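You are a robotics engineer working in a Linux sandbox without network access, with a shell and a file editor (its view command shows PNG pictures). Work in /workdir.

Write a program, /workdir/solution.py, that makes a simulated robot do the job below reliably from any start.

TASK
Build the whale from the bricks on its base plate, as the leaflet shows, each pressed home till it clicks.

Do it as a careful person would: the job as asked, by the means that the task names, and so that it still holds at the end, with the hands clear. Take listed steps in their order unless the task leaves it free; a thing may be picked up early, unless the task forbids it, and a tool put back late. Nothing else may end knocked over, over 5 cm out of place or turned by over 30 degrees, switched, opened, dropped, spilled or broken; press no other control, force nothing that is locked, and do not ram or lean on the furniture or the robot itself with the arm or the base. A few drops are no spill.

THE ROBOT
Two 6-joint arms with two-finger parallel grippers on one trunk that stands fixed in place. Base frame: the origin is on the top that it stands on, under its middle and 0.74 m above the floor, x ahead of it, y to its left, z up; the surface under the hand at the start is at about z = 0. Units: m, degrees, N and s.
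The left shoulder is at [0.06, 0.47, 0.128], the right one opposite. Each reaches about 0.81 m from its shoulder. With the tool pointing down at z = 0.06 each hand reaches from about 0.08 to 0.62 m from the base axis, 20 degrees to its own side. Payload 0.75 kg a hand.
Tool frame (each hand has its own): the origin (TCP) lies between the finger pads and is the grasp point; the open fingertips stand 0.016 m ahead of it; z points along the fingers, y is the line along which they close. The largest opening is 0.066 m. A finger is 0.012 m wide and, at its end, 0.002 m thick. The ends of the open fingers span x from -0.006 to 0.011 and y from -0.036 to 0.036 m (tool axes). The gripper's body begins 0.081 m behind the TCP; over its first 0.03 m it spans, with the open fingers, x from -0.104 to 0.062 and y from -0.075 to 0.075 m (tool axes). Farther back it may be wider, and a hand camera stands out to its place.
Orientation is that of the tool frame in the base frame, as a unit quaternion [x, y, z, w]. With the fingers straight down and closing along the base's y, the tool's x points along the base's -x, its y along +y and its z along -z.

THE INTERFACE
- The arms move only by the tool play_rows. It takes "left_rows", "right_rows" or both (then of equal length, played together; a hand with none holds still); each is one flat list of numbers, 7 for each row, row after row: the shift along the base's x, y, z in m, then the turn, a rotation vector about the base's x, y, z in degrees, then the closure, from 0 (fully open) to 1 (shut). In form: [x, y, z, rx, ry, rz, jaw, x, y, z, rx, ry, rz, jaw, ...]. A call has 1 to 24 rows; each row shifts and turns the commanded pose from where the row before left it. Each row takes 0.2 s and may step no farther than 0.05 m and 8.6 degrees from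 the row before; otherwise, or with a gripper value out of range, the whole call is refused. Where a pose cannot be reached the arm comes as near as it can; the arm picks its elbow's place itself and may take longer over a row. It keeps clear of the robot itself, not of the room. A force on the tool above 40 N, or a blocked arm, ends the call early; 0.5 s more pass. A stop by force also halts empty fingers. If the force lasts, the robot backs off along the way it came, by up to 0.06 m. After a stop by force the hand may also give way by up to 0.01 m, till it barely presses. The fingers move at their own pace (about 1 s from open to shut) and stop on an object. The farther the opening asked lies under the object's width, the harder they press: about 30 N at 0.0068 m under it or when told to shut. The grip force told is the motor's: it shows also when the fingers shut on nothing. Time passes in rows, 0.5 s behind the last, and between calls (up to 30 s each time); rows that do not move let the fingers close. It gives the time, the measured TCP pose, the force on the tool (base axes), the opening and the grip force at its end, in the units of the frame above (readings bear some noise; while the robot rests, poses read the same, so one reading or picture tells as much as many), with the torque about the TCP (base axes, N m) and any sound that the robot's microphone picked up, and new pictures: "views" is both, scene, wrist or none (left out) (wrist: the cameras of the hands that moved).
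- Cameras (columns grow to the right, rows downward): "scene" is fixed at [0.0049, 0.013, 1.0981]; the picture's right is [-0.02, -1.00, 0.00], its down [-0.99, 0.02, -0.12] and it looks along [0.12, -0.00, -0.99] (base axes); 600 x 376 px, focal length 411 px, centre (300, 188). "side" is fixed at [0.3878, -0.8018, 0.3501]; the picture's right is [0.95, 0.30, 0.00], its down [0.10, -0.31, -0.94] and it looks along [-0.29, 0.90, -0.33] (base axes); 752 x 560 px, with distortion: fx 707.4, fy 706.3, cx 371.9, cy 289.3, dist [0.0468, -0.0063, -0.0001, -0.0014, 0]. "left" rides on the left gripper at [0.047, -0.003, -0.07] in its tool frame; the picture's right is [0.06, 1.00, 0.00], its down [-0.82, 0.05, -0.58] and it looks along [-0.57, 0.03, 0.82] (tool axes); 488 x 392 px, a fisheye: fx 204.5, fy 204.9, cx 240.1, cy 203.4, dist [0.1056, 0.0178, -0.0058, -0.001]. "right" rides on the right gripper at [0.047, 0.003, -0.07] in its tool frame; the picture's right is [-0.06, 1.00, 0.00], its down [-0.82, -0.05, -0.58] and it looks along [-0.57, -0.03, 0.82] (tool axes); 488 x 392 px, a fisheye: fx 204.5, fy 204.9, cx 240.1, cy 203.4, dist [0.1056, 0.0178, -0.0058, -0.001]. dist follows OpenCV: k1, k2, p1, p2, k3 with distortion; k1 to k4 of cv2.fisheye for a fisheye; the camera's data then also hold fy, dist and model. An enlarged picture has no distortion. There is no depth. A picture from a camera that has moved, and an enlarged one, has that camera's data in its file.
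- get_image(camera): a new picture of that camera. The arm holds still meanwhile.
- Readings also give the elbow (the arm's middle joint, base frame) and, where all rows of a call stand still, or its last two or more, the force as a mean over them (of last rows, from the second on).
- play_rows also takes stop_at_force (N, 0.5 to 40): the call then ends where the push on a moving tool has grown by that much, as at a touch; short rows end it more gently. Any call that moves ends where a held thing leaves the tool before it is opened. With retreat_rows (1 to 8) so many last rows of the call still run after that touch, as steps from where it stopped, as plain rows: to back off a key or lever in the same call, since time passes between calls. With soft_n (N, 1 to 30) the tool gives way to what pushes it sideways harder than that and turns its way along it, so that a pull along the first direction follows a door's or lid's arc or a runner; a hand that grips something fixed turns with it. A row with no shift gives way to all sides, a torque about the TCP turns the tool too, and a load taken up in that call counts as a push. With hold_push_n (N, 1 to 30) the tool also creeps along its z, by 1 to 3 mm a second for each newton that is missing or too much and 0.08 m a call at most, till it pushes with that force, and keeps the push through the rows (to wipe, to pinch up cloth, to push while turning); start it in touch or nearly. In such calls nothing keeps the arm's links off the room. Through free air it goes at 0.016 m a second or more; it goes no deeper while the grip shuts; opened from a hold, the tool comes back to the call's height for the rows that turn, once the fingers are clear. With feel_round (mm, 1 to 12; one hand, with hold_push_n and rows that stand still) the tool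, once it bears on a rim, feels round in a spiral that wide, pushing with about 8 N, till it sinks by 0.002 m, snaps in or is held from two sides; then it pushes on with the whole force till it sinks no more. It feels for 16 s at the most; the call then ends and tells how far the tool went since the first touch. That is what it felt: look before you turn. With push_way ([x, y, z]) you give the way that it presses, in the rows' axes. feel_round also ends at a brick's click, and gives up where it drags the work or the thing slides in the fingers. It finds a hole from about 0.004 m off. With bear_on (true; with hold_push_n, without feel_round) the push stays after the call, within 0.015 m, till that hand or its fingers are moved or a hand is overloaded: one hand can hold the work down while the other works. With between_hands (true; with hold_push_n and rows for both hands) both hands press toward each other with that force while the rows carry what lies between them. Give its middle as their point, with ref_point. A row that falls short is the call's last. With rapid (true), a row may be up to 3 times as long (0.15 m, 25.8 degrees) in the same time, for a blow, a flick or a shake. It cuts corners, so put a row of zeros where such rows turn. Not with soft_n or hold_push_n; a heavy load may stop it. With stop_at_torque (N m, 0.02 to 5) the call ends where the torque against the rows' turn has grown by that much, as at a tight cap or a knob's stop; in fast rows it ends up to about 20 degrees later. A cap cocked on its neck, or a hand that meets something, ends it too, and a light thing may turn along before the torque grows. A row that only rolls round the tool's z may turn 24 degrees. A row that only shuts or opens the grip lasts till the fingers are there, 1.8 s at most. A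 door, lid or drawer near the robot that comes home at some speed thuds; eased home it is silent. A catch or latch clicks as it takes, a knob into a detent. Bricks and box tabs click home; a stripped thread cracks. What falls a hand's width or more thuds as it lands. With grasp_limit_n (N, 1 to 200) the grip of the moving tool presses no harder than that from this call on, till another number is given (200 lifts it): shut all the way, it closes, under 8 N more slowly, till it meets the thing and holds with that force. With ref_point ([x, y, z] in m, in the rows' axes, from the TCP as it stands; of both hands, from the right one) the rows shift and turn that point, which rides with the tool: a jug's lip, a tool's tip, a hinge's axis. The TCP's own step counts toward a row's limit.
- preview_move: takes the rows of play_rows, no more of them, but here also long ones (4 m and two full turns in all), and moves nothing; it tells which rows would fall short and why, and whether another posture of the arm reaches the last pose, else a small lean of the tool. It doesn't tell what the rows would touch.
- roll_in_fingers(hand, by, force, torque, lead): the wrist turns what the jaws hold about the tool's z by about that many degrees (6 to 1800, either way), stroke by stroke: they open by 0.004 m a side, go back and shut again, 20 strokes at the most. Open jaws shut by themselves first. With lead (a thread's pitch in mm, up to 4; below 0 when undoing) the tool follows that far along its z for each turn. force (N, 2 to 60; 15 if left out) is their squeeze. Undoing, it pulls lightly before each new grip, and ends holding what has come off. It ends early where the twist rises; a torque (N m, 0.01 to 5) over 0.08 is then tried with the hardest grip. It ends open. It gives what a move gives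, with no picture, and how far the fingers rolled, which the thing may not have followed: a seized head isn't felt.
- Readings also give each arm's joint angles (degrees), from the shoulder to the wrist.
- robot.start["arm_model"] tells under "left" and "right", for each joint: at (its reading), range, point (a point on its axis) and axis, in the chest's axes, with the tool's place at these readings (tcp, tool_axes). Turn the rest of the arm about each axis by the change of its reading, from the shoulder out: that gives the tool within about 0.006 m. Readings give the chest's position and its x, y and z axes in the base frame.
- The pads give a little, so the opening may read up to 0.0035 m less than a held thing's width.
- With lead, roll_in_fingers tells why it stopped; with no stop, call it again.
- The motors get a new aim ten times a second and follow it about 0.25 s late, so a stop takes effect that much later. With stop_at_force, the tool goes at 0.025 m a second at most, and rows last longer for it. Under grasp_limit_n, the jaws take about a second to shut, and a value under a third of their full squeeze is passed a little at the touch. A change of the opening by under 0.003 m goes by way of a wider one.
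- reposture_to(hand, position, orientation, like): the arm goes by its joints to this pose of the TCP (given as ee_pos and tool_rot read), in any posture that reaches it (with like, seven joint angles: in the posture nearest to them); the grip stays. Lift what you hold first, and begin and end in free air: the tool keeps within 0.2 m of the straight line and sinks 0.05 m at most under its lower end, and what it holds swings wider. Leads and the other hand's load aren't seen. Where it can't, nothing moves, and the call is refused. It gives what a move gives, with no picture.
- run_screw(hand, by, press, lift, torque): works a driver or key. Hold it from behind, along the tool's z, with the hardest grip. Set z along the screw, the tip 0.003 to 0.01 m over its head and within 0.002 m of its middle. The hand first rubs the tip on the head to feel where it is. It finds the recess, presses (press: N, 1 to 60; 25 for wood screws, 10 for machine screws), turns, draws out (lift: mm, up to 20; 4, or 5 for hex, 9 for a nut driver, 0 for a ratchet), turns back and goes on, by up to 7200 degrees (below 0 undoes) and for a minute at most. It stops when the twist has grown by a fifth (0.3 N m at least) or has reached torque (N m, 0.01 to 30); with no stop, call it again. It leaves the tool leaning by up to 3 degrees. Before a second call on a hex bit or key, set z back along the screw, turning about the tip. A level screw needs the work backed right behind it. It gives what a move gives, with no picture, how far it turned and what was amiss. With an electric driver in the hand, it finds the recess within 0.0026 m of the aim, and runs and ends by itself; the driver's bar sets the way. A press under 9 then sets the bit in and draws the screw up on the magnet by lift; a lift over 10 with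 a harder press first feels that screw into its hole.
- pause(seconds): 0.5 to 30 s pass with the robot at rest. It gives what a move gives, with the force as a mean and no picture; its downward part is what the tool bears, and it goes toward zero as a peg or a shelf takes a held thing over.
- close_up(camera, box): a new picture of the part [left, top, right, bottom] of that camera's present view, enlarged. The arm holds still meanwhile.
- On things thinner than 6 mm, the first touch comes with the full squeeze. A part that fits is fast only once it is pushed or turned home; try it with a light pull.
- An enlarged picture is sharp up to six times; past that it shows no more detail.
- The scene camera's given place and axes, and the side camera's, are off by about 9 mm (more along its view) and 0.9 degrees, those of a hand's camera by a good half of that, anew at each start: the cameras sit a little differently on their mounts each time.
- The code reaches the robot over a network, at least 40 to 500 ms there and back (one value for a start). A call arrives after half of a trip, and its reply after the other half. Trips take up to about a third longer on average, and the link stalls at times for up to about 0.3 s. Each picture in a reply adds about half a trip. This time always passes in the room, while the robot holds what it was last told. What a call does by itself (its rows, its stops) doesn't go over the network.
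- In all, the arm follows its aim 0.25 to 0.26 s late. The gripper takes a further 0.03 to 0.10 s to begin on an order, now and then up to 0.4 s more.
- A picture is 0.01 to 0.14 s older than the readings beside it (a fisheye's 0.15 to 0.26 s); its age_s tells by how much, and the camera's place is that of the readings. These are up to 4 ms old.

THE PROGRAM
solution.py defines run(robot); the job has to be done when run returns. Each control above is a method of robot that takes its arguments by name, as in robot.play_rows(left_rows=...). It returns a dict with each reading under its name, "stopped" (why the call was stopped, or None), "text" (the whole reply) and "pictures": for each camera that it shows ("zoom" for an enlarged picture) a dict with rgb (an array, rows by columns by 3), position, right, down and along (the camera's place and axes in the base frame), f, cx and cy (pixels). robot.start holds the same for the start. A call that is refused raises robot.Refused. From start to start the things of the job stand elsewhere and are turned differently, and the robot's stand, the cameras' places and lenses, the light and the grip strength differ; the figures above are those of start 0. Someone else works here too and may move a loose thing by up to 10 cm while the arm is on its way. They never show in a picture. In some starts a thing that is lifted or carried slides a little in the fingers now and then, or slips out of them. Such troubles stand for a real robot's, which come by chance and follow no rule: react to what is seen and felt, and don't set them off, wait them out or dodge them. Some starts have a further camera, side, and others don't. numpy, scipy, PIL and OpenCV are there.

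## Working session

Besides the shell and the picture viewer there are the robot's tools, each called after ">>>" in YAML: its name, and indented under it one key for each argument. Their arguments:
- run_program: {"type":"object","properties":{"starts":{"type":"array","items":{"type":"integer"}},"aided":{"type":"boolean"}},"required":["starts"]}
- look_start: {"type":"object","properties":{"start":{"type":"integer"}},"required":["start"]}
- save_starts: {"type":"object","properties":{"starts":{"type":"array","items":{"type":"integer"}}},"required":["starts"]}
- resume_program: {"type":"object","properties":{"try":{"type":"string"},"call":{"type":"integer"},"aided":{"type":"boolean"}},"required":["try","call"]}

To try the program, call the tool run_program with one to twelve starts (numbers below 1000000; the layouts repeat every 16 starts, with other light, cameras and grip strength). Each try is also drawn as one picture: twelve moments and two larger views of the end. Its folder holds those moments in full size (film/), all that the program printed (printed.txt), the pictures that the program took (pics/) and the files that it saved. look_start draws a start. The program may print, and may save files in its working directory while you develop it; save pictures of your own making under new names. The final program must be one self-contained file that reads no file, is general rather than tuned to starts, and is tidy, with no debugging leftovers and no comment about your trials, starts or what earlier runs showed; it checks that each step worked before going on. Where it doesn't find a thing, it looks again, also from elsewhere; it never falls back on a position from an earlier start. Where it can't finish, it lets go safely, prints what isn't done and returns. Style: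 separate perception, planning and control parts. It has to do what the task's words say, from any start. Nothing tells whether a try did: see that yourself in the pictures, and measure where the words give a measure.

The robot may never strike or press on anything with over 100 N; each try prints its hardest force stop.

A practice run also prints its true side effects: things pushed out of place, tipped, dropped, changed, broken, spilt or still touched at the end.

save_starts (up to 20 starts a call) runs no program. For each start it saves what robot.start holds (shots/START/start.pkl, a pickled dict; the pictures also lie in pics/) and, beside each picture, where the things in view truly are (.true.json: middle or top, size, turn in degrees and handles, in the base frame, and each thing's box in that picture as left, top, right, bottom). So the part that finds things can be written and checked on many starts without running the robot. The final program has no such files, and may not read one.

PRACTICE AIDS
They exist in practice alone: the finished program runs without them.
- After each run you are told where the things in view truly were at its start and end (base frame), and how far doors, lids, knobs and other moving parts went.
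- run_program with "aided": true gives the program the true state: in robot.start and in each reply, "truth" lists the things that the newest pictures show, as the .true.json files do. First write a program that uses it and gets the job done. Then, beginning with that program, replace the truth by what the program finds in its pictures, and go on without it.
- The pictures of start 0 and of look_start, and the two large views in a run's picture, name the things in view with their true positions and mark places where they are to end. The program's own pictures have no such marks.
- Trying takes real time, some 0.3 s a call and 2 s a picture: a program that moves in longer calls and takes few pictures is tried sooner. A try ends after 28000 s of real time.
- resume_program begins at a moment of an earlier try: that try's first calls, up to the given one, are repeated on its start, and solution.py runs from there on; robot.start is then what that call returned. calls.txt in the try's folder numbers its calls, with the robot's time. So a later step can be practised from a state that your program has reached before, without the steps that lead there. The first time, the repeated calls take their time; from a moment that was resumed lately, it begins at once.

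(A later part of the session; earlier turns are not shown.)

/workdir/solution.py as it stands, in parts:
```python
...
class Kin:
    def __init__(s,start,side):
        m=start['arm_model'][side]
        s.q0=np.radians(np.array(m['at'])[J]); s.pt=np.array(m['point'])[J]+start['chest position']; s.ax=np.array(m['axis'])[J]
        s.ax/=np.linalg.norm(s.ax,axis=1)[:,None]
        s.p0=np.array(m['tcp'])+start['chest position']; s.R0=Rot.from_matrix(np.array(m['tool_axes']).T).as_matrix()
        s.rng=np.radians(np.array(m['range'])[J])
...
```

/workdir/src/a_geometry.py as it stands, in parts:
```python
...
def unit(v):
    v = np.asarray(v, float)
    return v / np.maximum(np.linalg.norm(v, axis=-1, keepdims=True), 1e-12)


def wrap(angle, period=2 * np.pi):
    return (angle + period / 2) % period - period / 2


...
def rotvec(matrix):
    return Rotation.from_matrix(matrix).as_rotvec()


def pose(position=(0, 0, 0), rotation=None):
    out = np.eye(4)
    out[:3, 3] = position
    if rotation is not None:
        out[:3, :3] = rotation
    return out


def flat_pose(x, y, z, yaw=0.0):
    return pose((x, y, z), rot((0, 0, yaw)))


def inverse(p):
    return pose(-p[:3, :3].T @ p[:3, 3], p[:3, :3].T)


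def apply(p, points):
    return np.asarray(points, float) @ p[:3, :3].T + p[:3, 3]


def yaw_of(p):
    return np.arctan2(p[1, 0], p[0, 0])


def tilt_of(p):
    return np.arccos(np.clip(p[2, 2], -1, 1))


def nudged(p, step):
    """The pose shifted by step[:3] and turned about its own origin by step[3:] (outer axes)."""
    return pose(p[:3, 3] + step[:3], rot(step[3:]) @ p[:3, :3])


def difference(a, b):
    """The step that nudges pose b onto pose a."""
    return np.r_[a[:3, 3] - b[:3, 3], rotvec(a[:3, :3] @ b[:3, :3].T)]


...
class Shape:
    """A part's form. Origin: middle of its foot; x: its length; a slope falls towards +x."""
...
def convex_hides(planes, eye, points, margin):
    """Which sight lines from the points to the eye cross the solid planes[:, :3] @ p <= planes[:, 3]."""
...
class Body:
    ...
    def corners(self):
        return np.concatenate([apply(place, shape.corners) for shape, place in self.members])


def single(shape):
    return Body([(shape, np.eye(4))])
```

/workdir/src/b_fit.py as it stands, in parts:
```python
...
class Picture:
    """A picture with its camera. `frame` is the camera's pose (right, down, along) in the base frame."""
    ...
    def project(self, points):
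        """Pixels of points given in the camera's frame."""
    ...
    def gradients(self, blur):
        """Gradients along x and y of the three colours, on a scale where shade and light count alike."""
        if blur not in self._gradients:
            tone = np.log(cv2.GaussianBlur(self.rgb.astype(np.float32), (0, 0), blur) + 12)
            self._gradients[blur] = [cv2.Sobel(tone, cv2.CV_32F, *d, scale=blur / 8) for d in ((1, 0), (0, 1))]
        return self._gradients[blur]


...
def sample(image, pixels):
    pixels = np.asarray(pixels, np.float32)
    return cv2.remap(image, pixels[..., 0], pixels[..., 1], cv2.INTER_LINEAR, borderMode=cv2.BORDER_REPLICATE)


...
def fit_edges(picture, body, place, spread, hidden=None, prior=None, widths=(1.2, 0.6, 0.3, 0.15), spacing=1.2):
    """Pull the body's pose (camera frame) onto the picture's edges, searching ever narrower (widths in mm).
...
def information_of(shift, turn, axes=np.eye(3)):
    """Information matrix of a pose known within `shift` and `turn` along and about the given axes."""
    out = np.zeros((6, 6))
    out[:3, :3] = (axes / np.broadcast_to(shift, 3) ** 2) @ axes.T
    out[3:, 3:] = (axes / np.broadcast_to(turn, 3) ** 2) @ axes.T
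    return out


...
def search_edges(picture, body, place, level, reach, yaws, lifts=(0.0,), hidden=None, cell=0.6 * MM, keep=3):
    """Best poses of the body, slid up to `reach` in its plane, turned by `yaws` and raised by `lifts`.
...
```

```bash
cd /workdir
cat > src/c_hand.py <<'EOF'


# =============================================================================
# Perception: the robot's own fingers, and where its hands truly are
# =============================================================================

OPEN_WIDTH = 66 * MM
TIP_AHEAD = 16 * MM
TIP_HALF = 4.9 * MM
TIP_THICK = 1.8 * MM
TAPER_FAR, TAPER_NEAR, TAPER_IN, TAPER_OUT = 0.363, 0.2, 0.102, 0.445


class Fingers:
    """The two tapered fingers at one opening. Origin: between their tips; axes: the tool's."""

    def __init__(self, opening):
        self.gap = opening / 2

    def edges(self, eye, spacing):
        near, far = np.array([TIP_HALF, self.gap, 0]), np.array([-TIP_HALF, self.gap, 0])
        outer = near + (0, TIP_THICK, 0)
        lines = [(near, far), (far, far + 30 * MM * np.array([-TAPER_FAR, TAPER_IN, -1])),
                 (outer, outer + 20 * MM * np.array([TAPER_NEAR, TAPER_OUT, -1]))]
        lines += [(p * (1, -1, 1), q * (1, -1, 1)) for p, q in lines]
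        share = np.linspace(0.1, 0.9, 24)[:, None]
        points = np.concatenate([p + share * (q - p) for p, q in lines])
        tangents = np.repeat([unit(q - p) for p, q in lines], len(share), 0)
        return points, tangents, np.zeros(len(points), int)

    def hides(self, eye, points, margin=0.5 * MM):
        planes = np.array([(0, 0, 1, 0), (0, -1, -TAPER_IN, -self.gap), (0, 1, TAPER_OUT, self.gap + TIP_THICK),
                           (-1, 0, TAPER_FAR, TIP_HALF), (1, 0, TAPER_NEAR, TIP_HALF)], float)
        return (convex_hides(planes, eye, points, margin)
                | convex_hides(planes * (1, -1, 1, 1), eye, points, margin))


def cover(*things):
    """A test of which points (camera frame) are hidden by any of the (body, pose in camera frame, margin)."""
    def hidden(points):
        out = np.zeros(len(points), bool)
        for body, place, margin in things:
            back = inverse(place)
            out[~out] = body.hides(back[:3, 3], apply(back, points[~out]), margin)
        return out
    return hidden


def find_fingertips(pictures, expected):
    """Pose of the fingertips in a hand camera's frame, from (picture, opening) pairs, and the fit's score."""
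    picture, opening = pictures[-1]
    points, tangents, _ = Fingers(opening).edges(None, None)
    starts = []
    for shift in itertools.product(np.arange(-16, 17, 1.0), np.arange(-16, 17, 1.0), (-10, -5, 0, 5, 10)):
        starts.append(np.array(shift) * MM)
    starts = np.array(starts)
    total = np.zeros(len(starts))
    for picture, opening in pictures:
        points, tangents, _ = (v[::3] for v in Fingers(opening).edges(None, None))
        seen = apply(expected, points)
        normals = unit(picture.project(seen + 1e-4 * tangents @ expected[:3, :3].T)
                       - picture.project(seen)) @ [[0, 1], [-1, 0]]
        pixels = picture.project(seen + starts[:, None])
        gx, gy = (sample(g.sum(2), pixels) for g in picture.gradients(3.0))
        total += np.minimum(np.abs(gx * normals[:, 0] + gy * normals[:, 1]), 0.6).mean(1)
    place = pose(starts[total.argmax()]) @ expected
    loose = information_of(8 * MM, 0.4 * DEG)
    for widths in ((1.5, 0.8), (0.5, 0.3), (0.2,)):
        fits = [fit_edges(picture, Fingers(opening), place, loose, widths=widths) for picture, opening in pictures]
        fits = [f for f in fits if f.information is not None]
        turned = np.r_[np.zeros(3), difference(expected, place)[3:]]
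        step = np.linalg.solve(loose + sum(f.information for f in fits),
                               loose @ turned + sum(f.information @ difference(f.pose, place) for f in fits))
        place = nudged(place, step)
    return place, np.mean([f.score for f in fits])


class Chain:
    """An arm's kinematics as the robot reports them; the end of the chain lies between the fingertips."""

    JOINTS = [0, 1, 3, 4, 5, 6]

    def __init__(self, start, side):
        model = start["arm_model"][side]
        chest = pose(start["chest position"], Rotation.from_matrix(np.array(start["chest axes"]).T).as_matrix())
        self.home = np.array(model["at"])[self.JOINTS] * DEG
        self.limits = np.array(model["range"])[self.JOINTS] * DEG
        self.points = apply(chest, np.array(model["point"])[self.JOINTS])
        self.axes = unit(np.array(model["axis"])[self.JOINTS] @ chest[:3, :3].T)
        self.tool = chest @ pose(model["tcp"], Rotation.from_matrix(np.array(model["tool_axes"]).T).as_matrix())
        self.shoulder = self.points[1]

    def forward(self, joints):
        """The fingertips' pose and its Jacobian."""
        carried, axes, points = np.eye(4), [], []
        for axis, point, angle in zip(self.axes, self.points, joints - self.home):
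            axes.append(carried[:3, :3] @ axis)
            points.append(apply(carried, point))
            turn = rot(axis * angle)
            carried = carried @ pose(point - turn @ point, turn)
        tips = carried @ self.tool @ TCP_TO_TIPS
        return tips, np.r_[np.cross(axes, tips[:3, 3] - points).T, np.transpose(axes)]

    def solve(self, target, joints):
        """Joint angles near the given ones that bring the fingertips to the target, and the distance left."""
        joints = np.array(joints, float)
        for _ in range(40):
            tips, jacobian = self.forward(joints)
            miss = difference(target, tips)
            if np.abs(miss).max() < 1e-6:
                break
            step = np.linalg.solve(jacobian.T @ jacobian + 1e-5 * np.eye(6), jacobian.T @ miss)
            joints += step * min(1.0, 0.4 / np.abs(step).max())
        return joints, np.linalg.norm(miss[:3])


TCP_TO_TIPS = pose((0, 0, TIP_AHEAD))


class Calibration:
    """Offsets of an arm's joint readings, learnt from its camera's looks at things that lie flat."""

    OFFSET_SPREAD = np.array([0.7, 0.7, 1.0, 3.0, 3.0, 3.0]) * DEG
    LOOK_SPREAD = np.array([1 * MM, 1 * MM, 1.5 * MM, 0.5 * DEG, 0.5 * DEG, 0.7 * DEG])

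    def __init__(self, chain):
        self.chain = chain
        self.offsets = np.zeros(6)
        self.tracks = {}

    def add(self, track, joints, seen, floor=None):
        """A thing was seen at `seen` from the fingertips; looks of one track show it at one place."""
        self.tracks.setdefault(track, []).append((joints, seen, floor))
        for _ in range(2):
            self._improve()

    def _improve(self):
        normal = np.diag(self.OFFSET_SPREAD ** -2)
        pull = -normal @ self.offsets
        for looks in list(self.tracks.values())[-30:]:
            rows, misses, anchor = [], [], None
            for joints, seen, floor in looks[-4:]:
                tips, jacobian = self.chain.forward(joints + self.offsets)
                thing = tips @ seen
                if anchor is None:
                    anchor = flat_pose(*thing[:2, 3], thing[2, 3] if floor is None else floor, yaw_of(thing))
                jacobian[:3] += np.cross(jacobian[3:].T, thing[:3, 3] - tips[:3, 3]).T
                free = np.eye(6)[:, [0, 1, 5] if floor is not None else [0, 1, 2, 5]]
                miss = difference(anchor, thing)
                miss[5] = wrap(miss[5], np.pi / 2)
                weight = 1 / self.LOOK_SPREAD
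                rows.append((jacobian * weight[:, None], free * weight[:, None]))
                misses.append(miss * weight)
            width = min(free.shape[1] for _, free in rows)
            if any(free.shape[1] != width for _, free in rows):
                continue
            jacobian, free = (np.concatenate(x) for x in zip(*rows))
            keep = np.eye(len(free)) - free @ np.linalg.pinv(free)
            jacobian, miss = keep @ jacobian, keep @ np.concatenate(misses)
            trust = 1 / (1 + (miss / 3) ** 2) if len(self.tracks) > 2 else np.ones(len(miss))
            normal += (jacobian.T * trust) @ jacobian
            pull += (jacobian.T * trust) @ miss
        self.offsets = self.offsets + np.linalg.solve(normal, pull)
EOF
cat > src/e_arm.py <<'EOF'


# =============================================================================
# Control: one arm
# =============================================================================

def hand_down(x, y, z, yaw):
    """Fingertip pose with the fingers straight down; at yaw 0 they close along y, the camera on the -x side."""
    return flat_pose(x, y, z, yaw) @ pose(rotation=np.diag([-1.0, 1.0, -1.0]))


def hand_yaw(tips):
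    return np.arctan2(-tips[0, 1], tips[1, 1])


class Arm:
    """Moves the fingertips of one arm, allowing for the joints' offsets and for their friction."""

    PLAY = np.array([0.28, 0.65, 0.35, 0.12, 0.15, 0.3]) * DEG
    ROW_SHIFT, ROW_TURN, MOST_ROWS = 0.045, 8.0 * DEG, 24

    def __init__(self, robot, side):
        self.robot, self.side = robot, side
        self.chain = Chain(robot.start, side)
        self.calibration = Calibration(self.chain)
        self.lens = Picture(robot.start["pictures"][side])
        self.told_mount = inverse(self.chain.forward(self.chain.home)[0]) @ self.lens.frame
        self.mount = self.told_mount
        self.joints = self.chain.home
        self.read(robot.start)
        self.aim = self.joints.copy()
        self.closure = 1 - self.opening / OPEN_WIDTH

    def read(self, reply):
        self.reply = reply
        tcp = pose(reply[self.side + "_ee_pos"], Rotation.from_quat(reply[self.side + "_tool_rot"]).as_matrix())
        guess = np.array(reply[self.side + "_joint angles"])[Chain.JOINTS] * DEG
        self.joints = self.chain.solve(tcp @ TCP_TO_TIPS, guess)[0]
        self.opening = reply[self.side + "_grip_width"]
        self.force = np.array(reply[self.side + "_force"])

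    @property
    def tips(self):
        return self.chain.forward(self.joints + self.calibration.offsets)[0]

    def joints_for(self, tips, near=None):
        near = self.joints if near is None else near
        offsets = self.calibration.offsets
        return self.chain.solve(tips, near + offsets)[0] - offsets

    def set_opening(self, opening):
        self.closure = float(np.clip(1 - opening / OPEN_WIDTH, 0, 1))

    def rows_to(self, start, goal, step):
        """Rows that carry the aim from one set of joint angles to another, along a straight line."""
        a, b = (self.chain.forward(q)[0] @ inverse(TCP_TO_TIPS) for q in (start, goal))
        change = difference(b, a)
        count = int(np.ceil(max(np.linalg.norm(change[:3]) / step, np.linalg.norm(change[3:]) / self.ROW_TURN, 0.5)))
        return [[*(change[:3] / count), *(change[3:] / count / DEG), self.closure]] * count

    def still(self, count):
        return [[0.0] * 6 + [self.closure]] * count

    def play(self, rows, **options):
        for first in range(0, len(rows), self.MOST_ROWS):
            flat = [float(v) for row in rows[first:first + self.MOST_ROWS] for v in row]
            self.read(self.robot.play_rows(**{self.side + "_rows": flat}, **options))
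            if self.reply["stopped"]:
                break
        return self.reply

    def move(self, tips, step=ROW_SHIFT, settle=1, free=True, **options):
        """Go straight to the pose; each joint is aimed past its goal by the play that friction leaves."""
        goal = self.joints_for(tips)
        way = goal - self.joints
        lead = np.where(np.abs(way) > 0.15 * self.PLAY, np.sign(way) * self.PLAY,
                        np.clip(self.aim - goal, -0.7 * self.PLAY, 0.7 * self.PLAY))
        rows = self.rows_to(self.aim, goal + lead, step)
        self.aim = goal + lead
        self.play(rows + self.still(settle), **options)
        if free:
            self.aim = self.joints + np.clip(self.aim - self.joints, -self.PLAY, self.PLAY)
        return difference(tips, self.tips)

    def grip(self, opening, **options):
        self.set_opening(opening)
        return self.play(self.still(1), **options)

    def look(self, points, border=6):
        """An enlarged picture of the given points (base frame) from the hand camera, with its true place."""
        pixels = self.lens.project(apply(inverse(self.tips @ self.mount), points))
        low, high = pixels.min(0) - border, pixels.max(0) + border
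        half = np.clip((high - low).max() / 2, 42, 150)
        middle = np.clip((low + high) / 2, half, self.lens.size - half)
        reply = self.robot.close_up(camera=self.side, box=[int(v) for v in np.r_[middle - half, middle + half]])
        picture = Picture(reply["pictures"]["zoom"])
        self.joints = self.chain.solve(picture.frame @ inverse(self.told_mount), self.joints)[0]
        picture.frame = self.tips @ self.mount
        return picture

    def finger_cover(self):
        return Fingers(self.opening), inverse(self.mount), 0.7 * MM
EOF
cat > exp1.py <<'EOF'

import pickle
np.set_printoptions(linewidth=220,suppress=True,precision=2)
LOG=[]
def shape_of(n):
    if 'base' in n: return Shape(10,6,PLATE_H)
    h=PLATE_H if 'plate' in n else BRICK_H
    if 'round' in n: return Shape(2,2,h,'round')
    if 'slop' in n: return Shape(2,2,h,'slope')
    return Shape(6 if 'six' in n else 4 if 'four' in n else 3 if 'three' in n else 2,2,h)
def fmt(d): return '%s %s'%(d[:3]*1e3,d[3:]/DEG)
def calib_fingers(a):
    pics=[]
    for w in (0.06,0.03):
        a.grip(w); a.play(a.still(2))
        pics.append((a.look(apply(a.tips,[(0,-.045,0),(0,.045,0),(0,0,-.02)])),a.opening))
    p,s=find_fingertips(pics,inverse(a.told_mount)); a.mount=inverse(p)
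    print('fingers',s,fmt(difference(a.mount,a.told_mount)))
def find(a,pic,body,W,level,reach,yaws,lifts=(0,),others=(),cell=.6e-3):
    T=inverse(pic.frame)@W; hid=cover(a.finger_cover(),*others)
    c=[p for _,p in search_edges(pic,body,T,level,reach,np.array(yaws)*DEG,lifts,hid,cell)] if reach else [T]
    f=max([fit_edges(pic,body,p,information_of(.01,5*DEG),hid) for p in c],key=lambda f:f.score)
    LOG.append((pic.rgb,pic.focal,pic.centre,body.members and [(s.columns,s.rows,s.height,s.form,p) for s,p in body.members],f.pose,a.opening,a.mount))
    return f
def box(W,body,m):
    c=body.corners();lo,hi=c.min(0)-[m,m,0],c.max(0)+[m,m,STUD_H]
    return apply(W,list(itertools.product(*zip(lo,hi))))
def tr(T,n): 
    t=[t for t in T if n in t['name']][0]
    return shape_of(t['name']),flat_pose(*t['centre'][:2],t['foot_top_z'][0],t['yaw']*DEG)
def travel(a,x,y,z,yaw):
    t=a.tips; y0=hand_yaw(t)
    if t[2,3]<.085: a.move(hand_down(t[0,3],t[1,3],.095,y0),settle=0)
    a.move(hand_down((x+t[0,3])/2,(y+t[1,3])/2,.095,(y0+yaw)/2),settle=0)
    a.move(hand_down(x,y,max(z+.02,.095),yaw),settle=0); a.move(hand_down(x,y,z,yaw))
def flat(W,z=None): return flat_pose(W[0,3],W[1,3],W[2,3] if z is None else z,yaw_of(W))
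def pick(a,sh,W,depth,turn=0,along=0):
    b=single(sh);fl=W[2,3];key=object()
    yaw=wrap(yaw_of(W),np.pi)+turn*np.pi
    a.set_opening(.046); 
    g=apply(W,(along,0,0))
    travel(a,g[0],g[1],fl+sh.height+.035,yaw)
    for k,h in enumerate((.010,-depth)):
        pic=a.look(box(W,b,.02 if k==0 else .006)); 
        f=find(a,pic,b,W,sh.height,.025 if k==0 else .005,(range(-9,10,3) if sh.form!='slope' else list(range(-9,10,3))+list(range(171,190,3))) if k==0 else (0,),(-.008,0,.008) if k==0 else (0,))
        a.calibration.add(key,a.joints,a.mount@f.pose,fl)
        W=a.tips@a.mount@f.pose
        print(' look %.2f'%f.score,W[:3,3]*1e3,'tilt %.2f'%(tilt_of(W)/DEG),a.calibration.offsets/DEG)
        W=flat(W); yaw=yaw+wrap(yaw_of(W)-yaw,np.pi); g=apply(W,(along,0,sh.height+h))
        G=hand_down(*g,yaw)
        for i in range(3):
            e=a.move(G,step=.015); print('   move err',fmt(e))
            if np.abs(e[:3]).max()<(.003 if k==0 else .001): break
    a.grip(0); print(' grip',a.opening,a.reply[a.side+'_gripper_force'])
    H=inverse(a.tips)@W
    a.move(pose((0,0,.025))@a.tips)
    pic=a.look(box(a.tips@H,b,.006)); f=find(a,pic,b,a.tips@H,sh.height,.005,(-3,0,3),(-.003,0,.003))
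    H2=a.mount@f.pose; print(' held %.2f'%f.score,H2[:3,3]*1e3,fmt(difference(H2,H)),a.opening)
    return H2
def see(a,sh,H,asm,B,S,search=False):
    b=single(sh)
    pic=a.look(np.r_[box(a.tips@H,b,.004),box(B@S,b,.02)])
    fh=find(a,pic,b,a.tips@H,sh.height,.004 if search else 0,(0,))
    fb=find(a,pic,asm,B,PLATE_H,.007 if search else 0,(-2,0,2),(-.004,0,.004),others=[(b,fh.pose,.7e-3)],cell=1e-3)
    H2=a.mount@fh.pose;B=a.tips@a.mount@fb.pose
    rel=inverse(S)@inverse(fb.pose)@fh.pose
    e=np.r_[rel[:3,3],rotvec(rel[:3,:3])]
    print(' see %.2f %.2f'%(fh.score,fb.score),'rel',fmt(e),'| slip',fmt(difference(H2,H)),'B',B[:3,3]*1e3,'%.1f'%(yaw_of(B)/DEG),'F',a.force)
    return H2,B,e
def survey_base(a,asm,B):
    key=object()
    for k,yaw in enumerate((0,50)):
        travel(a,B[0,3],B[1,3],.085,yaw*DEG)
        pic=a.look(box(B,asm,.015))
        f=find(a,pic,asm,B,PLATE_H,.024,(-6,-3,0,3,6),(-.008,0,.008),cell=1e-3)
        a.calibration.add(key,a.joints,a.mount@f.pose,.008); B=a.tips@a.mount@f.pose
        print('base %.2f'%f.score,B[:3,3]*1e3,yaw_of(B)/DEG,tilt_of(B)/DEG,a.calibration.offsets/DEG);B=flat(B)
    return B
def bring(a,sh,H,asm,B,S):
    if abs(wrap(hand_yaw(B@S@inverse(H))))>np.pi/2 and sh.form!='slope': S=S@flat_pose(0,0,0,np.pi)
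    G=B@S@pose((0,0,.022))@inverse(H)
    travel(a,*G[:3,3],hand_yaw(G))
    H,B,e=see(a,sh,H,asm,B,S,True)
    return H,B,S
def extra(r): return [l for l in r['text'].split('\n') if not l.startswith(('left','right','chest','clock'))]
EOF
cat > exp1b.py <<'EOF'
def run(robot):
    a=Arm(robot,'left');o=Arm(robot,'right');T=robot.start['truth']
    o.move(hand_down(.3,-.45,.2,0))
    a.move(hand_down(.28,.2,.1,0)); calib_fingers(a)
    base,B=tr(T,'base');asm=single(base);a.set_opening(.066)
    B=survey_base(a,asm,B)
    try:
        sh,W=tr(T,'white two-by-four')
        H=pick(a,sh,W,.009)
        H,B,S=bring(a,sh,H,asm,B,flat_pose(.032,0,PLATE_H))
        for h in (.012,.008,.0065,.0055):
            a.move(B@S@pose((0,0,h))@inverse(H),step=.008);H,B,e=see(a,sh,H,asm,B,S)
        a.move(B@S@pose((0,0,.002))@inverse(H),step=.008);H,B,e=see(a,sh,H,asm,B,S)
        for k in range(10):
            r=a.play([[0,0,-.006,0,0,0,1]]+a.still(1));print(r['stopped'],extra(r));H,B,e=see(a,sh,H,asm,B,S)
    finally: pickle.dump(LOG,open('log.pkl','wb'))
EOF
cat src/[a-y]_*.py exp1.py exp1b.py > solution.py
```

```text
(no output)
```

>>> run_program:
  starts: [2]
  aided: true

```text
start 2: the program ran to its end; ended at 58 s after 64 calls; force stops 0; side effects: whale is still touched; picture: runs/010_start2/film.png
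truly, at the start (base frame, m): light green base plate middle [0.304, 0.008, 0.013], turned 174.0 degrees; white two-by-four brick middle [0.121, 0.157, 0.012], turned 130.0 degrees; white two-by-three brick middle [0.358, 0.122, 0.02], turned 169.0 degrees; grey two-by-six building plate middle [0.14, -0.087, 0.005], turned -146.0 degrees; red two-by-two building plate middle [0.18, 0.003, 0.005], turned -161.0 degrees; blue two-by-four building plate middle [0.364, 0.479, 0.005], turned 8.0 degrees; blue two-by-four brick middle [0.092, -0.245, 0.012], turned -120.0 degrees; blue two-by-two sloped brick middle [0.169, 0.373, 0.012], turned -115.0 degrees; blue two-by-two brick middle [0.317, -0.313, 0.02], turned 30.0 degrees; grey two-by-four building plate middle [0.268, 0.155, 0.013], turned -155.0 degrees; blue two-by-two sloped brick middle [0.405, 0.371, 0.02], turned -152.0 degrees; light blue round brick middle [0.414, 0.186, 0.02], turned -172.0 degrees; white round plate middle [0.405, -0.291, 0.013], turned 135.0 degrees; building board middle [0.335, 0.02, 0.007], turned -90.0 degrees; whale leaflet middle [0.599, 0.012, 0.133], turned -92.0 degrees
truly, at the end (base frame, m): light green base plate middle [0.31, -0.007, 0.013], turned 175.0 degrees; white two-by-four brick middle [0.278, -0.004, 0.026], turned 175.0 degrees; white two-by-three brick middle [0.358, 0.122, 0.02], turned 169.0 degrees; grey two-by-six building plate middle [0.14, -0.087, 0.005], turned -146.0 degrees; red two-by-two building plate middle [0.18, 0.003, 0.005], turned -161.0 degrees; blue two-by-four building plate middle [0.364, 0.479, 0.005], turned 8.0 degrees; blue two-by-four brick middle [0.092, -0.245, 0.012], turned -120.0 degrees; blue two-by-two sloped brick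 middle [0.169, 0.373, 0.012], turned -115.0 degrees; blue two-by-two brick middle [0.317, -0.313, 0.02], turned 30.0 degrees; grey two-by-four building plate middle [0.268, 0.155, 0.013], turned -154.0 degrees; blue two-by-two sloped brick middle [0.405, 0.371, 0.02], turned -152.0 degrees; light blue round brick middle [0.414, 0.186, 0.02], turned -172.0 degrees; white round plate middle [0.405, -0.291, 0.013], turned 135.0 degrees; building board middle [0.335, 0.02, 0.007], turned -90.0 degrees; whale leaflet middle [0.599, 0.012, 0.133], turned -92.0 degrees
ip [-0.15  0.06  2.44] [-0.13 -0.66 -0.15] B [293.82   1.35   7.76] 175.5 F [-0.9  0.2  2. ]
 see 0.69 0.70 rel [-0.07 -0.93  5.35] [-0.42 -0.43  0.22] | slip [-0.03  0.01 -0.06] [-0.01 -0.12  0.01] B [293.82   1.57   7.84] 175.5 F [-0.9  2.4  1.9]
 see 0.69 0.69 rel [-0.94 -0.39  4.32] [-0.25 -0.17 -0.11] | slip [ 0.    0.01 -0.02] [-0.02  0.    0.03] B [293.95   1.5    8.08] 175.5 F [ 4.3 -8.7  2.4]
 see 0.69 0.70 rel [-0.92 -0.45  4.31] [-0.18 -0.07 -0.01] | slip [-0.01 -0.    0.01] [ 0.01 -0.01 -0.  ] B [293.95   1.44   8.14] 175.5 F [ 5.6 -9.8  0.6]
 see 0.68 0.70 rel [ 0.45 -0.03  4.16] [-0.28  0.02  0.04] | slip [-0.03 -0.   -0.01] [-0.04 -0.02 -0.03] B [293.58   1.34   8.23] 175.5 F [ 4.8 -9.4 -0.8]
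 see 0.69 0.69 rel [-0.02 -0.07  3.56] [ 0.62  0.23 -0.05] | slip [-0.03 -0.02  0.03] [ 0.13 -0.08 -0.01] B [293.12  -0.17   8.25] 175.1 F [ 3.7 -8.8  2. ]
None []
 see 0.67 0.69 rel [-0.03 -0.09  3.46] [ 1.09  0.48 -0.04] | slip [ 0.    0.01 -0.  ] [-0.07 -0.01  0.01] B [293.48  -1.14   8.15] 175.1 F [ 1.5 -6.8  6.9]
None []
 see 0.67 0.68 rel [-0.05 -0.08  3.31] [ 1.47  0.71 -0.01] | slip [-0.01  0.01  0.  ] [-0.04  0.02 -0.02] B [293.98  -1.28   8.17] 175.1 F [ 1.4 -4.4  9.9]
None []
 see 0.67 0.68 rel [-0.07 -0.06  3.08] [1.99 1.   0.02] | slip [ 0.   -0.01  0.02] [ 0.06 -0.   -0.02] B [294.43  -2.84   8.34] 175.1 F [-0.6  0.7 13. ]
None []
 see 0.65 0.68 rel [-0.11 -0.03  2.92] [ 2.44  1.18 -0.  ] | slip [0.02 0.01 0.02] [0.03 0.07 0.02] B [295.43  -4.47   8.15] 175.2 F [-1.1  0.7 16.8]
None []
 see 0.67 0.67 rel [0.08 0.02 1.15] [ 2.63  0.37 -0.05] | slip [ 0.37  0.02 -0.26] [-0.1   1.01  0.04] B [296.02  -5.69   8.04] 175.2 F [-0.1  0.3 20.6]
None []
 see 0.67 0.68 rel [0.12 0.01 0.95] [ 2.61 -0.05 -0.02] | slip [ 0.24  0.15 -0.22] [-0.47  0.73 -0.06] B [296.71  -7.09   7.91] 175.3 F [-1.6  2.3 24.4]
None []
 see 0.66 0.69 rel [0.11 0.09 0.67] [ 1.81 -0.05 -0.05] | slip [ 0.13  0.32 -0.47] [-1.32  0.3  -0.05] B [297.76  -8.61   7.98] 175.5 F [-1.6  2.9 29.2]
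None []
 see 0.67 0.68 rel [0.09 0.09 0.62] [ 1.7  -0.03 -0.05] | slip [ 0.06  0.19 -0.24] [-0.6   0.25 -0.05] B [298.66 -10.2    7.92] 175.6 F [-3.   4.  32.3]
None ['heard: click']
 see 0.71 0.67 rel [0.07 0.05 0.24] [ 0.46  0.03 -0.06] | slip [ 0.13  0.43 -0.72] [-1.77  0.26  0.02] B [299.25 -11.34   8.08] 175.7 F [-2.4  4.1 36.3]
None []
 see 0.69 0.67 rel [0.09 0.02 0.24] [ 0.39 -0.01 -0.06] | slip [ 0.13  0.15 -0.4 ] [-0.62  0.38 -0.  ] B [300.24 -13.52   7.93] 175.8 F [-4.4  7.5 38.6]
```

```bash
cd /workdir; head -c 3800 $(ls -d runs/* | tail -1)/printed.txt
```

```text
fingers 0.9777444586223647 [-0.21 -1.09 -3.38] [ 0.06  0.02 -0.08]
base 0.64 [293.31   0.82   7.8 ] 174.7544413329434 0.09406686559756582 [ 0.   -0.3  -0.26  3.03  1.81  0.02]
base 0.64 [291.79   3.79   7.44] 175.4654694623687 0.04633305793133921 [ 0.   -0.36 -0.26  3.    1.84  0.64]
 look 0.71 [111.82 150.22  -0.46] tilt 0.23 [-0.   -0.28 -0.42  3.08  1.98  0.63]
   move err [-0.15 -1.73  0.84] [-0.    0.15  0.24]
 look 0.70 [111.93 150.47  -0.31] tilt 0.21 [-0.   -0.25 -0.49  3.11  2.    0.41]
   move err [ 1.43 -2.79  2.55] [ 0.07 -0.13  0.03]
   move err [ 0.08 -4.89  2.98] [-0.84 -0.24 -0.25]
   move err [-1.01  0.13 -0.13] [0.01 0.26 0.16]
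 grip 0.0304 33.0
 held 0.67 [ 1.64  0.09 11.06] [-0.12 -0.09 -0.43] [-0.23  0.06 -0.01] 0.0304
 see 0.68 0.71 rel [ 2.01 -1.77 14.82] [-0.5  -0.04  0.76] | slip [-0.15  0.06  2.44] [-0.13 -0.66 -0.15] B [293.82   1.35   7.76] 175.5 F [-0.9  0.2  2. ]
 see 0.69 0.70 rel [-0.07 -0.93  5.35] [-0.42 -0.43  0.22] | slip [-0.03  0.01 -0.06] [-0.01 -0.12  0.01] B [293.82   1.57   7.84] 175.5 F [-0.9  2.4  1.9]
 see 0.69 0.69 rel [-0.94 -0.39  4.32] [-0.25 -0.17 -0.11] | slip [ 0.    0.01 -0.02] [-0.02  0.    0.03] B [293.95   1.5    8.08] 175.5 F [ 4.3 -8.7  2.4]
 see 0.69 0.70 rel [-0.92 -0.45  4.31] [-0.18 -0.07 -0.01] | slip [-0.01 -0.    0.01] [ 0.01 -0.01 -0.  ] B [293.95   1.44   8.14] 175.5 F [ 5.6 -9.8  0.6]
 see 0.68 0.70 rel [ 0.45 -0.03  4.16] [-0.28  0.02  0.04] | slip [-0.03 -0.   -0.01] [-0.04 -0.02 -0.03] B [293.58   1.34   8.23] 175.5 F [ 4.8 -9.4 -0.8]
 see 0.69 0.69 rel [-0.02 -0.07  3.56] [ 0.62  0.23 -0.05] | slip [-0.03 -0.02  0.03] [ 0.13 -0.08 -0.01] B [293.12  -0.17   8.25] 175.1 F [ 3.7 -8.8  2. ]
None []
 see 0.67 0.69 rel [-0.03 -0.09  3.46] [ 1.09  0.48 -0.04] | slip [ 0.    0.01 -0.  ] [-0.07 -0.01  0.01] B [293.48  -1.14   8.15] 175.1 F [ 1.5 -6.8  6.9]
None []
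 see 0.67 0.68 rel [-0.05 -0.08  3.31] [ 1.47  0.71 -0.01] | slip [-0.01  0.01  0.  ] [-0.04  0.02 -0.02] B [293.98  -1.28   8.17] 175.1 F [ 1.4 -4.4  9.9]
None []
 see 0.67 0.68 rel [-0.07 -0.06  3.08] [1.99 1.   0.02] | slip [ 0.   -0.01  0.02] [ 0.06 -0.   -0.02] B [294.43  -2.84   8.34] 175.1 F [-0.6  0.7 13. ]
None []
 see 0.65 0.68 rel [-0.11 -0.03  2.92] [ 2.44  1.18 -0.  ] | slip [0.02 0.01 0.02] [0.03 0.07 0.02] B [295.43  -4.47   8.15] 175.2 F [-1.1  0.7 16.8]
None []
 see 0.67 0.67 rel [0.08 0.02 1.15] [ 2.63  0.37 -0.05] | slip [ 0.37  0.02 -0.26] [-0.1   1.01  0.04] B [296.02  -5.69   8.04] 175.2 F [-0.1  0.3 20.6]
None []
 see 0.67 0.68 rel [0.12 0.01 0.95] [ 2.61 -0.05 -0.02] | slip [ 0.24  0.15 -0.22] [-0.47  0.73 -0.06] B [296.71  -7.09   7.91] 175.3 F [-1.6  2.3 24.4]
None []
 see 0.66 0.69 rel [0.11 0.09 0.67] [ 1.81 -0.05 -0.05] | slip [ 0.13  0.32 -0.47] [-1.32  0.3  -0.05] B [297.76  -8.61   7.98] 175.5 F [-1.6  2.9 29.2]
None []
 see 0.67 0.68 rel [0.09 0.09 0.62] [ 1.7  -0.03 -0.05] | slip [ 0.06  0.19 -0.24] [-0.6   0.25 -0.05] B [298.66 -10.2    7.92] 175.6 F [-3.   4.  32.3]
None ['heard: click']
 see 0.71 0.67 rel [0.07 0.05 0.24] [ 0.46  0.03 -0.06] | slip [ 0.13  0.43 -0.72] [-1.77  0.26  0.02] B [299.25 -11.34   8.08] 175.7 F [-2.4  4.1 36.3]
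None []
 see 0.69 0.67 rel [0.09 0.02 0.24] [ 0.39 -0.01 -0.06] | slip [ 0.13  0.15 -0.4 ] [-0.62  0.38 -0.  ] B [300.24 -13.52   7.93] 175.8 F [-4.4  7.5 38.6]
```

```bash
cd /workdir
python3 - <<'EOF'
s=open('src/e_arm.py').read()
old=s[s.index("    def move(self, tips"):s.index("    def grip(")]
new='''    def move(self, tips, step=ROW_SHIFT, settle=1, **options):
        """Go straight to the pose through free air. Returns the step that is left."""
        self.drive(self.joints_for(tips), step, settle, **options)
        return difference(tips, self.tips)

    def drive(self, goal, step=ROW_SHIFT, settle=1, **options):
        """Each joint that has to turn is aimed past its goal by the play that friction leaves."""
        before, way = self.joints, goal - self.joints
        lead = np.where(np.abs(way) > self.FINEST, np.sign(way) * self.PLAY, self.aim - before)
        aim = np.where(np.abs(way) > self.FINEST, goal, before) + lead
        self.play(self.rows_to(self.aim, aim, step) + self.still(settle), **options)
        went = self.joints - before
        slid = (went * np.sign(way) > 0.1 * DEG) & (np.abs(way) > self.FINEST)
        self.aim = self.joints + np.where(slid, lead, np.clip(aim - self.joints, -self.PLAY, self.PLAY))

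'''
s=s.replace(old,new).replace("    ROW_SHIFT, ROW","    FINEST = np.array([0.02, 0.04, 0.04, 0.05, 0.05, 0.1]) * DEG\n    ROW_SHIFT, ROW")
open('src/e_arm.py','w').write(s)
EOF
cat > exp1b.py <<'EOF'
def run(robot):
    A=[Arm(robot,'left'),Arm(robot,'right')]
    A[0].move(hand_down(.3,.45,.2,0));A[1].move(hand_down(.3,-.45,.2,0))
    rng=np.random.default_rng(0);out=[]
    for a,sg in zip(A,(1,-1)):
        play=a.play
        def logged(rows,a=a,play=play,**kw):
            q0=a.joints;r=play(rows,**kw);out.append((a.side,tag,q0,a.joints,np.array(rows),a.force,a.aim));return r
        a.play=logged
        for P in ((.3,.0),(.28,.1),(.35,.02),(.2,.25),(.1,.15),(.4,.4)):
            tag='far';a.move(hand_down(P[0],P[1]*sg,.12,0));
            tag='down';e=a.move(hand_down(P[0],P[1]*sg,.08,0));s='%s %s down %s'%(a.side,P,e[:3]*1e3)
            tag='down2';e=a.move(hand_down(P[0],P[1]*sg,.065,0),step=.008);s+=' %s |'%(e[:3]*1e3)
            for k in range(4):
                G=hand_down(*(np.r_[P[0],P[1]*sg,.065]+rng.normal(size=3)*.002),rng.normal()*.01);tag='fine'
                for i in range(4):
                    e=a.move(G,step=.008);s+=' %.1f/%.1f'%(np.hypot(*e[:2])*1e3,e[2]*1e3)
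                s+=' |'
            print(s)
        tag='far';a.move(hand_down(.3,.45*sg,.2,0))
    pickle.dump(out,open('log.pkl','wb'))
EOF
cat src/[a-y]_*.py exp1.py exp1b.py > solution.py
```

```text
(no output)
```

>>> run_program:
  starts: [2,4]

```text
start 2: the program ran to its end; ended at 277 s after 232 calls; force stops 0; side effects: none; picture: runs/011_start2/film.png
truly, at the start (base frame, m): light green base plate middle [0.304, 0.008, 0.013], turned 174.0 degrees; white two-by-four brick middle [0.121, 0.157, 0.012], turned 130.0 degrees; white two-by-three brick middle [0.358, 0.122, 0.02], turned 169.0 degrees; grey two-by-six building plate middle [0.14, -0.087, 0.005], turned -146.0 degrees; red two-by-two building plate middle [0.18, 0.003, 0.005], turned -161.0 degrees; blue two-by-four building plate middle [0.364, 0.479, 0.005], turned 8.0 degrees; blue two-by-four brick middle [0.092, -0.245, 0.012], turned -120.0 degrees; blue two-by-two sloped brick middle [0.169, 0.373, 0.012], turned -115.0 degrees; blue two-by-two brick middle [0.317, -0.313, 0.02], turned 30.0 degrees; grey two-by-four building plate middle [0.268, 0.155, 0.013], turned -155.0 degrees; blue two-by-two sloped brick middle [0.405, 0.371, 0.02], turned -152.0 degrees; light blue round brick middle [0.414, 0.186, 0.02], turned -172.0 degrees; white round plate middle [0.405, -0.291, 0.013], turned 135.0 degrees; building board middle [0.335, 0.02, 0.007], turned -90.0 degrees; whale leaflet middle [0.599, 0.012, 0.133], turned -92.0 degrees
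truly, at the end (base frame, m): light green base plate middle [0.304, 0.008, 0.013], turned 174.0 degrees; white two-by-four brick middle [0.121, 0.157, 0.012], turned 130.0 degrees; white two-by-three brick middle [0.358, 0.122, 0.02], turned 169.0 degrees; grey two-by-six building plate middle [0.14, -0.087, 0.005], turned -146.0 degrees; red two-by-two building plate middle [0.18, 0.003, 0.005], turned -161.0 degrees; blue two-by-four building plate middle [0.364, 0.479, 0.005], turned 8.0 degrees; blue two-by-four brick middle [0.092, -0.245, 0.012], turned -120.0 degrees; blue two-by-two sloped brick middle [0.169, 0.373, 0.012], turned -115.0 degrees; blue two-by-two brick middle [0.317, -0.313, 0.02], turned 30.0 degrees; grey two-by-four building plate middle [0.268, 0.155, 0.013], turned -155.0 degrees; blue two-by-two sloped brick middle [0.405, 0.371, 0.02], turned -152.0 degrees; light blue round brick middle [0.414, 0.186, 0.02], turned -172.0 degrees; white round plate middle [0.405, -0.291, 0.013], turned 135.0 degrees
left (0.3, 0.0) down [-2.1  -0.43  0.  ] [ 1.   -1.54  1.5 ] | 0.8/-1.8 0.4/-1.1 0.9/1.3 1.2/0.4 | 1.2/-0.8 1.7/-0.9 1.3/0.1 1.4/1.4 | 1.9/-1.2 1.4/0.7 0.8/0.9 0.7/0.1 | 1.9/-0.1 0.1/-0.3 0.2/-0.5 0.3/-0.6 |
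left (0.28, 0.1) down [ 0.66 -0.77 -0.  ] [ 0.   -0.37 -0.  ] | 1.4/1.0 1.5/-1.1 0.9/0.4 0.9/0.6 | 1.5/-1.5 1.4/0.9 1.1/1.2 1.0/0.6 | 0.1/-0.7 1.1/-0.9 0.9/-0.4 1.5/0.7 | 0.4/-1.6 0.3/-0.7 0.6/-0.0 0.4/-0.1 |
left (0.35, 0.02) down [0.6  0.56 1.9 ] [ 0.9  -0.74 -0.4 ] | 0.9/-1.5 0.6/-1.7 0.8/-0.7 1.2/2.0 | 2.4/2.5 1.7/0.6 1.0/-1.2 1.1/-0.8 | 0.8/2.5 1.5/-1.2 0.7/0.6 0.6/-1.3 | 1.0/0.3 1.0/-0.3 2.0/1.6 0.7/-1.6 |
left (0.2, 0.25) down [-0.17 -1.49  2.  ] [ 0.2 -0.8  0.8] | 1.0/-1.8 0.4/3.1 0.7/-4.1 0.4/3.3 | 1.0/-2.4 0.9/1.9 0.9/-2.0 0.7/2.3 | 0.7/-2.0 0.2/1.3 0.2/-1.0 0.6/1.7 | 0.7/-1.9 1.1/1.4 0.3/-2.5 0.6/2.2 |
left (0.1, 0.15) down [-0.86  1.23 -1.4 ] [-0.3  -0.54 -1.1 ] | 1.1/1.0 0.6/-2.5 0.9/1.5 0.8/-2.1 | 0.4/2.8 0.7/-1.7 0.7/-1.0 0.3/0.3 | 0.6/-1.4 0.8/1.0 1.0/-1.1 0.8/1.1 | 1.3/-2.4 0.8/2.1 0.9/-2.0 0.9/2.0 |
left (0.4, 0.4) down [-1.1   1.13 -1.5 ] [0.23 0.6  0.2 ] | 1.1/0.6 1.9/0.6 0.9/0.8 0.8/0.7 | 1.2/-3.1 0.9/1.9 1.1/-1.2 1.0/1.0 | 0.5/0.6 1.2/-1.6 1.1/1.8 0.4/-2.5 | 0.7/2.0 1.1/-1.9 0.5/1.8 0.8/-2.3 |
right (0.3, 0.0) down [-1.   -0.53 -0.7 ] [-0.66  0.57 -1.8 ] | 0.6/0.1 0.3/0.7 2.1/2.1 0.3/-0.2 | 1.6/-1.8 0.7/-0.7 0.7/0.5 1.6/0.8 | 1.3/2.4 0.8/-0.2 1.0/-0.0 1.1/-1.6 | 0.6/-1.6 1.3/-0.4 2.6/-0.4 1.8/0.5 |
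right (0.28, 0.1) down [ 1.16  0.2  -0.2 ] [ 1.03  0.77 -0.  ] | 2.0/1.7 0.3/0.1 1.8/-0.8 1.7/0.6 | 0.2/1.0 0.3/-0.6 1.6/0.1 1.5/1.1 | 0.6/0.1 0.7/0.3 0.8/0.9 2.2/0.3 | 1.9/-1.5 1.6/0.2 1.2/0.7 0.9/-0.6 |
right (0.35, 0.02) down [-0.44  0.8   2.2 ] [-0.53  1.7  -2.4 ] | 0.5/-0.1 1.9/1.6 1.5/1.4 1.1/-1.4 | 1.1/-1.7 2.2/-0.6 0.7/2.4 0.8/-0.0 | 2.6/-5.2 2.1/1.0 1.5/1.6 1.6/4.1 | 0.9/1.8 0.6/1.5 2.9/-3.2 1.0/-0.2 |
right (0.2, 0.25) down [0.26 1.29 1.9 ] [ 0.9  -0.16  0.7 ] | 0.4/-0.8 0.5/0.2 0.7/-1.6 0.4/1.3 | 0.2/-1.5 0.4/2.2 0.8/-1.1 0.5/0.5 | 0.6/-1.2 0.7/1.8 0.3/-2.1 1.2/2.5 | 0.7/0.9 0.4/-2.4 1.8/2.6 3.1/-2.8 |
right (0.1, 0.15) down [ 0.3  -1.86 -1.3 ] [ 0.1  0.7 -0.3] | 0.5/0.5 1.9/-0.2 1.1/-0.1 1.5/-1.8 | 2.2/1.4 1.0/-0.8 0.2/0.3 1.0/-1.2 | 1.5/2.2 1.1/-1.2 0.4/1.1 1.5/-1.8 | 0.8/-1.0 0.3/1.1 0.5/-1.4 1.2/0.9 |
right (0.4, 0.4) down [ 0.26 -0.9   6.1 ] [ 0.3  -1.03 -0.3 ] | 1.4/0.0 1.0/0.7 1.4/-1.7 1.8/1.2 | 2.2/-2.7 1.6/1.4 1.0/0.5 1.6/-1.3 | 0.9/1.4 0.8/-0.6 3.0/2.3 1.3/-1.5 | 1.4/0.0 1.0/-0.3 0.6/-0.3 0.9/-0.1 |

start 4: the program crashed; ended at 3 s after 2 calls; force stops 0; side effects: none; picture: runs/011_start4/film.png
truly, at the start (base frame, m): light green base plate middle [0.228, -0.015, 0.013], turned 100.0 degrees; white two-by-four brick middle [0.329, 0.316, 0.02], turned -124.0 degrees; white two-by-three brick middle [0.229, 0.295, 0.02], turned -163.0 degrees; grey two-by-six building plate middle [0.364, 0.001, 0.013], turned 100.0 degrees; red two-by-two building plate middle [0.223, -0.335, 0.013], turned -36.0 degrees; blue two-by-four building plate middle [0.012, 0.188, 0.005], turned 126.0 degrees; blue two-by-four brick middle [0.274, -0.185, 0.02], turned -120.0 degrees; blue two-by-two sloped brick middle [0.268, 0.496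, 0.012], turned -74.0 degrees; blue two-by-two brick middle [0.199, -0.14, 0.02], turned -24.0 degrees; grey two-by-four building plate middle [0.382, 0.163, 0.013], turned 123.0 degrees; blue two-by-two sloped brick middle [0.109, 0.084, 0.012], turned 69.0 degrees; light blue round brick middle [0.291, 0.114, 0.02], turned 33.0 degrees; white round plate middle [0.106, -0.079, 0.005], turned 54.0 degrees; building board middle [0.289, 0.003, 0.007], turned -90.0 degrees; whale leaflet middle [0.54, 0.043, 0.133], turned -90.0 degrees
truly, at the end (base frame, m): light green base plate middle [0.228, -0.015, 0.013], turned 100.0 degrees; white two-by-four brick middle [0.329, 0.316, 0.02], turned -124.0 degrees; white two-by-three brick middle [0.229, 0.295, 0.02], turned -163.0 degrees; grey two-by-six building plate middle [0.364, 0.001, 0.013], turned 100.0 degrees; red two-by-two building plate middle [0.223, -0.335, 0.013], turned -36.0 degrees; blue two-by-four building plate middle [0.012, 0.188, 0.005], turned 126.0 degrees; blue two-by-four brick middle [0.274, -0.185, 0.02], turned -120.0 degrees; blue two-by-two sloped brick middle [0.268, 0.496, 0.012], turned -74.0 degrees; blue two-by-two brick middle [0.199, -0.14, 0.02], turned -24.0 degrees; grey two-by-four building plate middle [0.382, 0.163, 0.013], turned 123.0 degrees; blue two-by-two sloped brick middle [0.109, 0.084, 0.012], turned 69.0 degrees; light blue round brick middle [0.291, 0.114, 0.02], turned 33.0 degrees; white round plate middle [0.106, -0.079, 0.005], turned 54.0 degrees; building board middle [0.289, 0.003, 0.007], turned -90.0 degrees; whale leaflet middle [0.54, 0.043, 0.133], turned -90.0 degrees
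Traceback (most recent call last):
  File "solution.py", line 746, in run
    A[0].move(hand_down(.3,.45,.2,0));A[1].move(hand_down(.3,-.45,.2,0))
                                      ~~~~~~~~~^^^^^^^^^^^^^^^^^^^^^^^^^
  File "solution.py", line 628, in move
    self.drive(self.joints_for(tips), step, settle, **options)
    ~~~~~~~~~~^^^^^^^^^^^^^^^^^^^^^^^^^^^^^^^^^^^^^^^^^^^^^^^^
  File "solution.py", line 636, in drive
    self.play(self.rows_to(self.aim, aim, step) + self.still(settle), **options)
    ~~~~~~~~~^^^^^^^^^^^^^^^^^^^^^^^^^^^^^^^^^^^^^^^^^^^^^^^^^^^^^^^^^^^^^^^^^^^
  File "solution.py", line 621, in play
    self.read(self.robot.play_rows(**{self.side + "_rows": flat}, **options))
              ~~~~~~~~~~~~~~~~~~~~^^^^^^^^^^^^^^^^^^^^^^^^^^^^^^^^^^^^^^^^^^
Refused: -0.0015151515151514694 is not a number from 0 to 1
```

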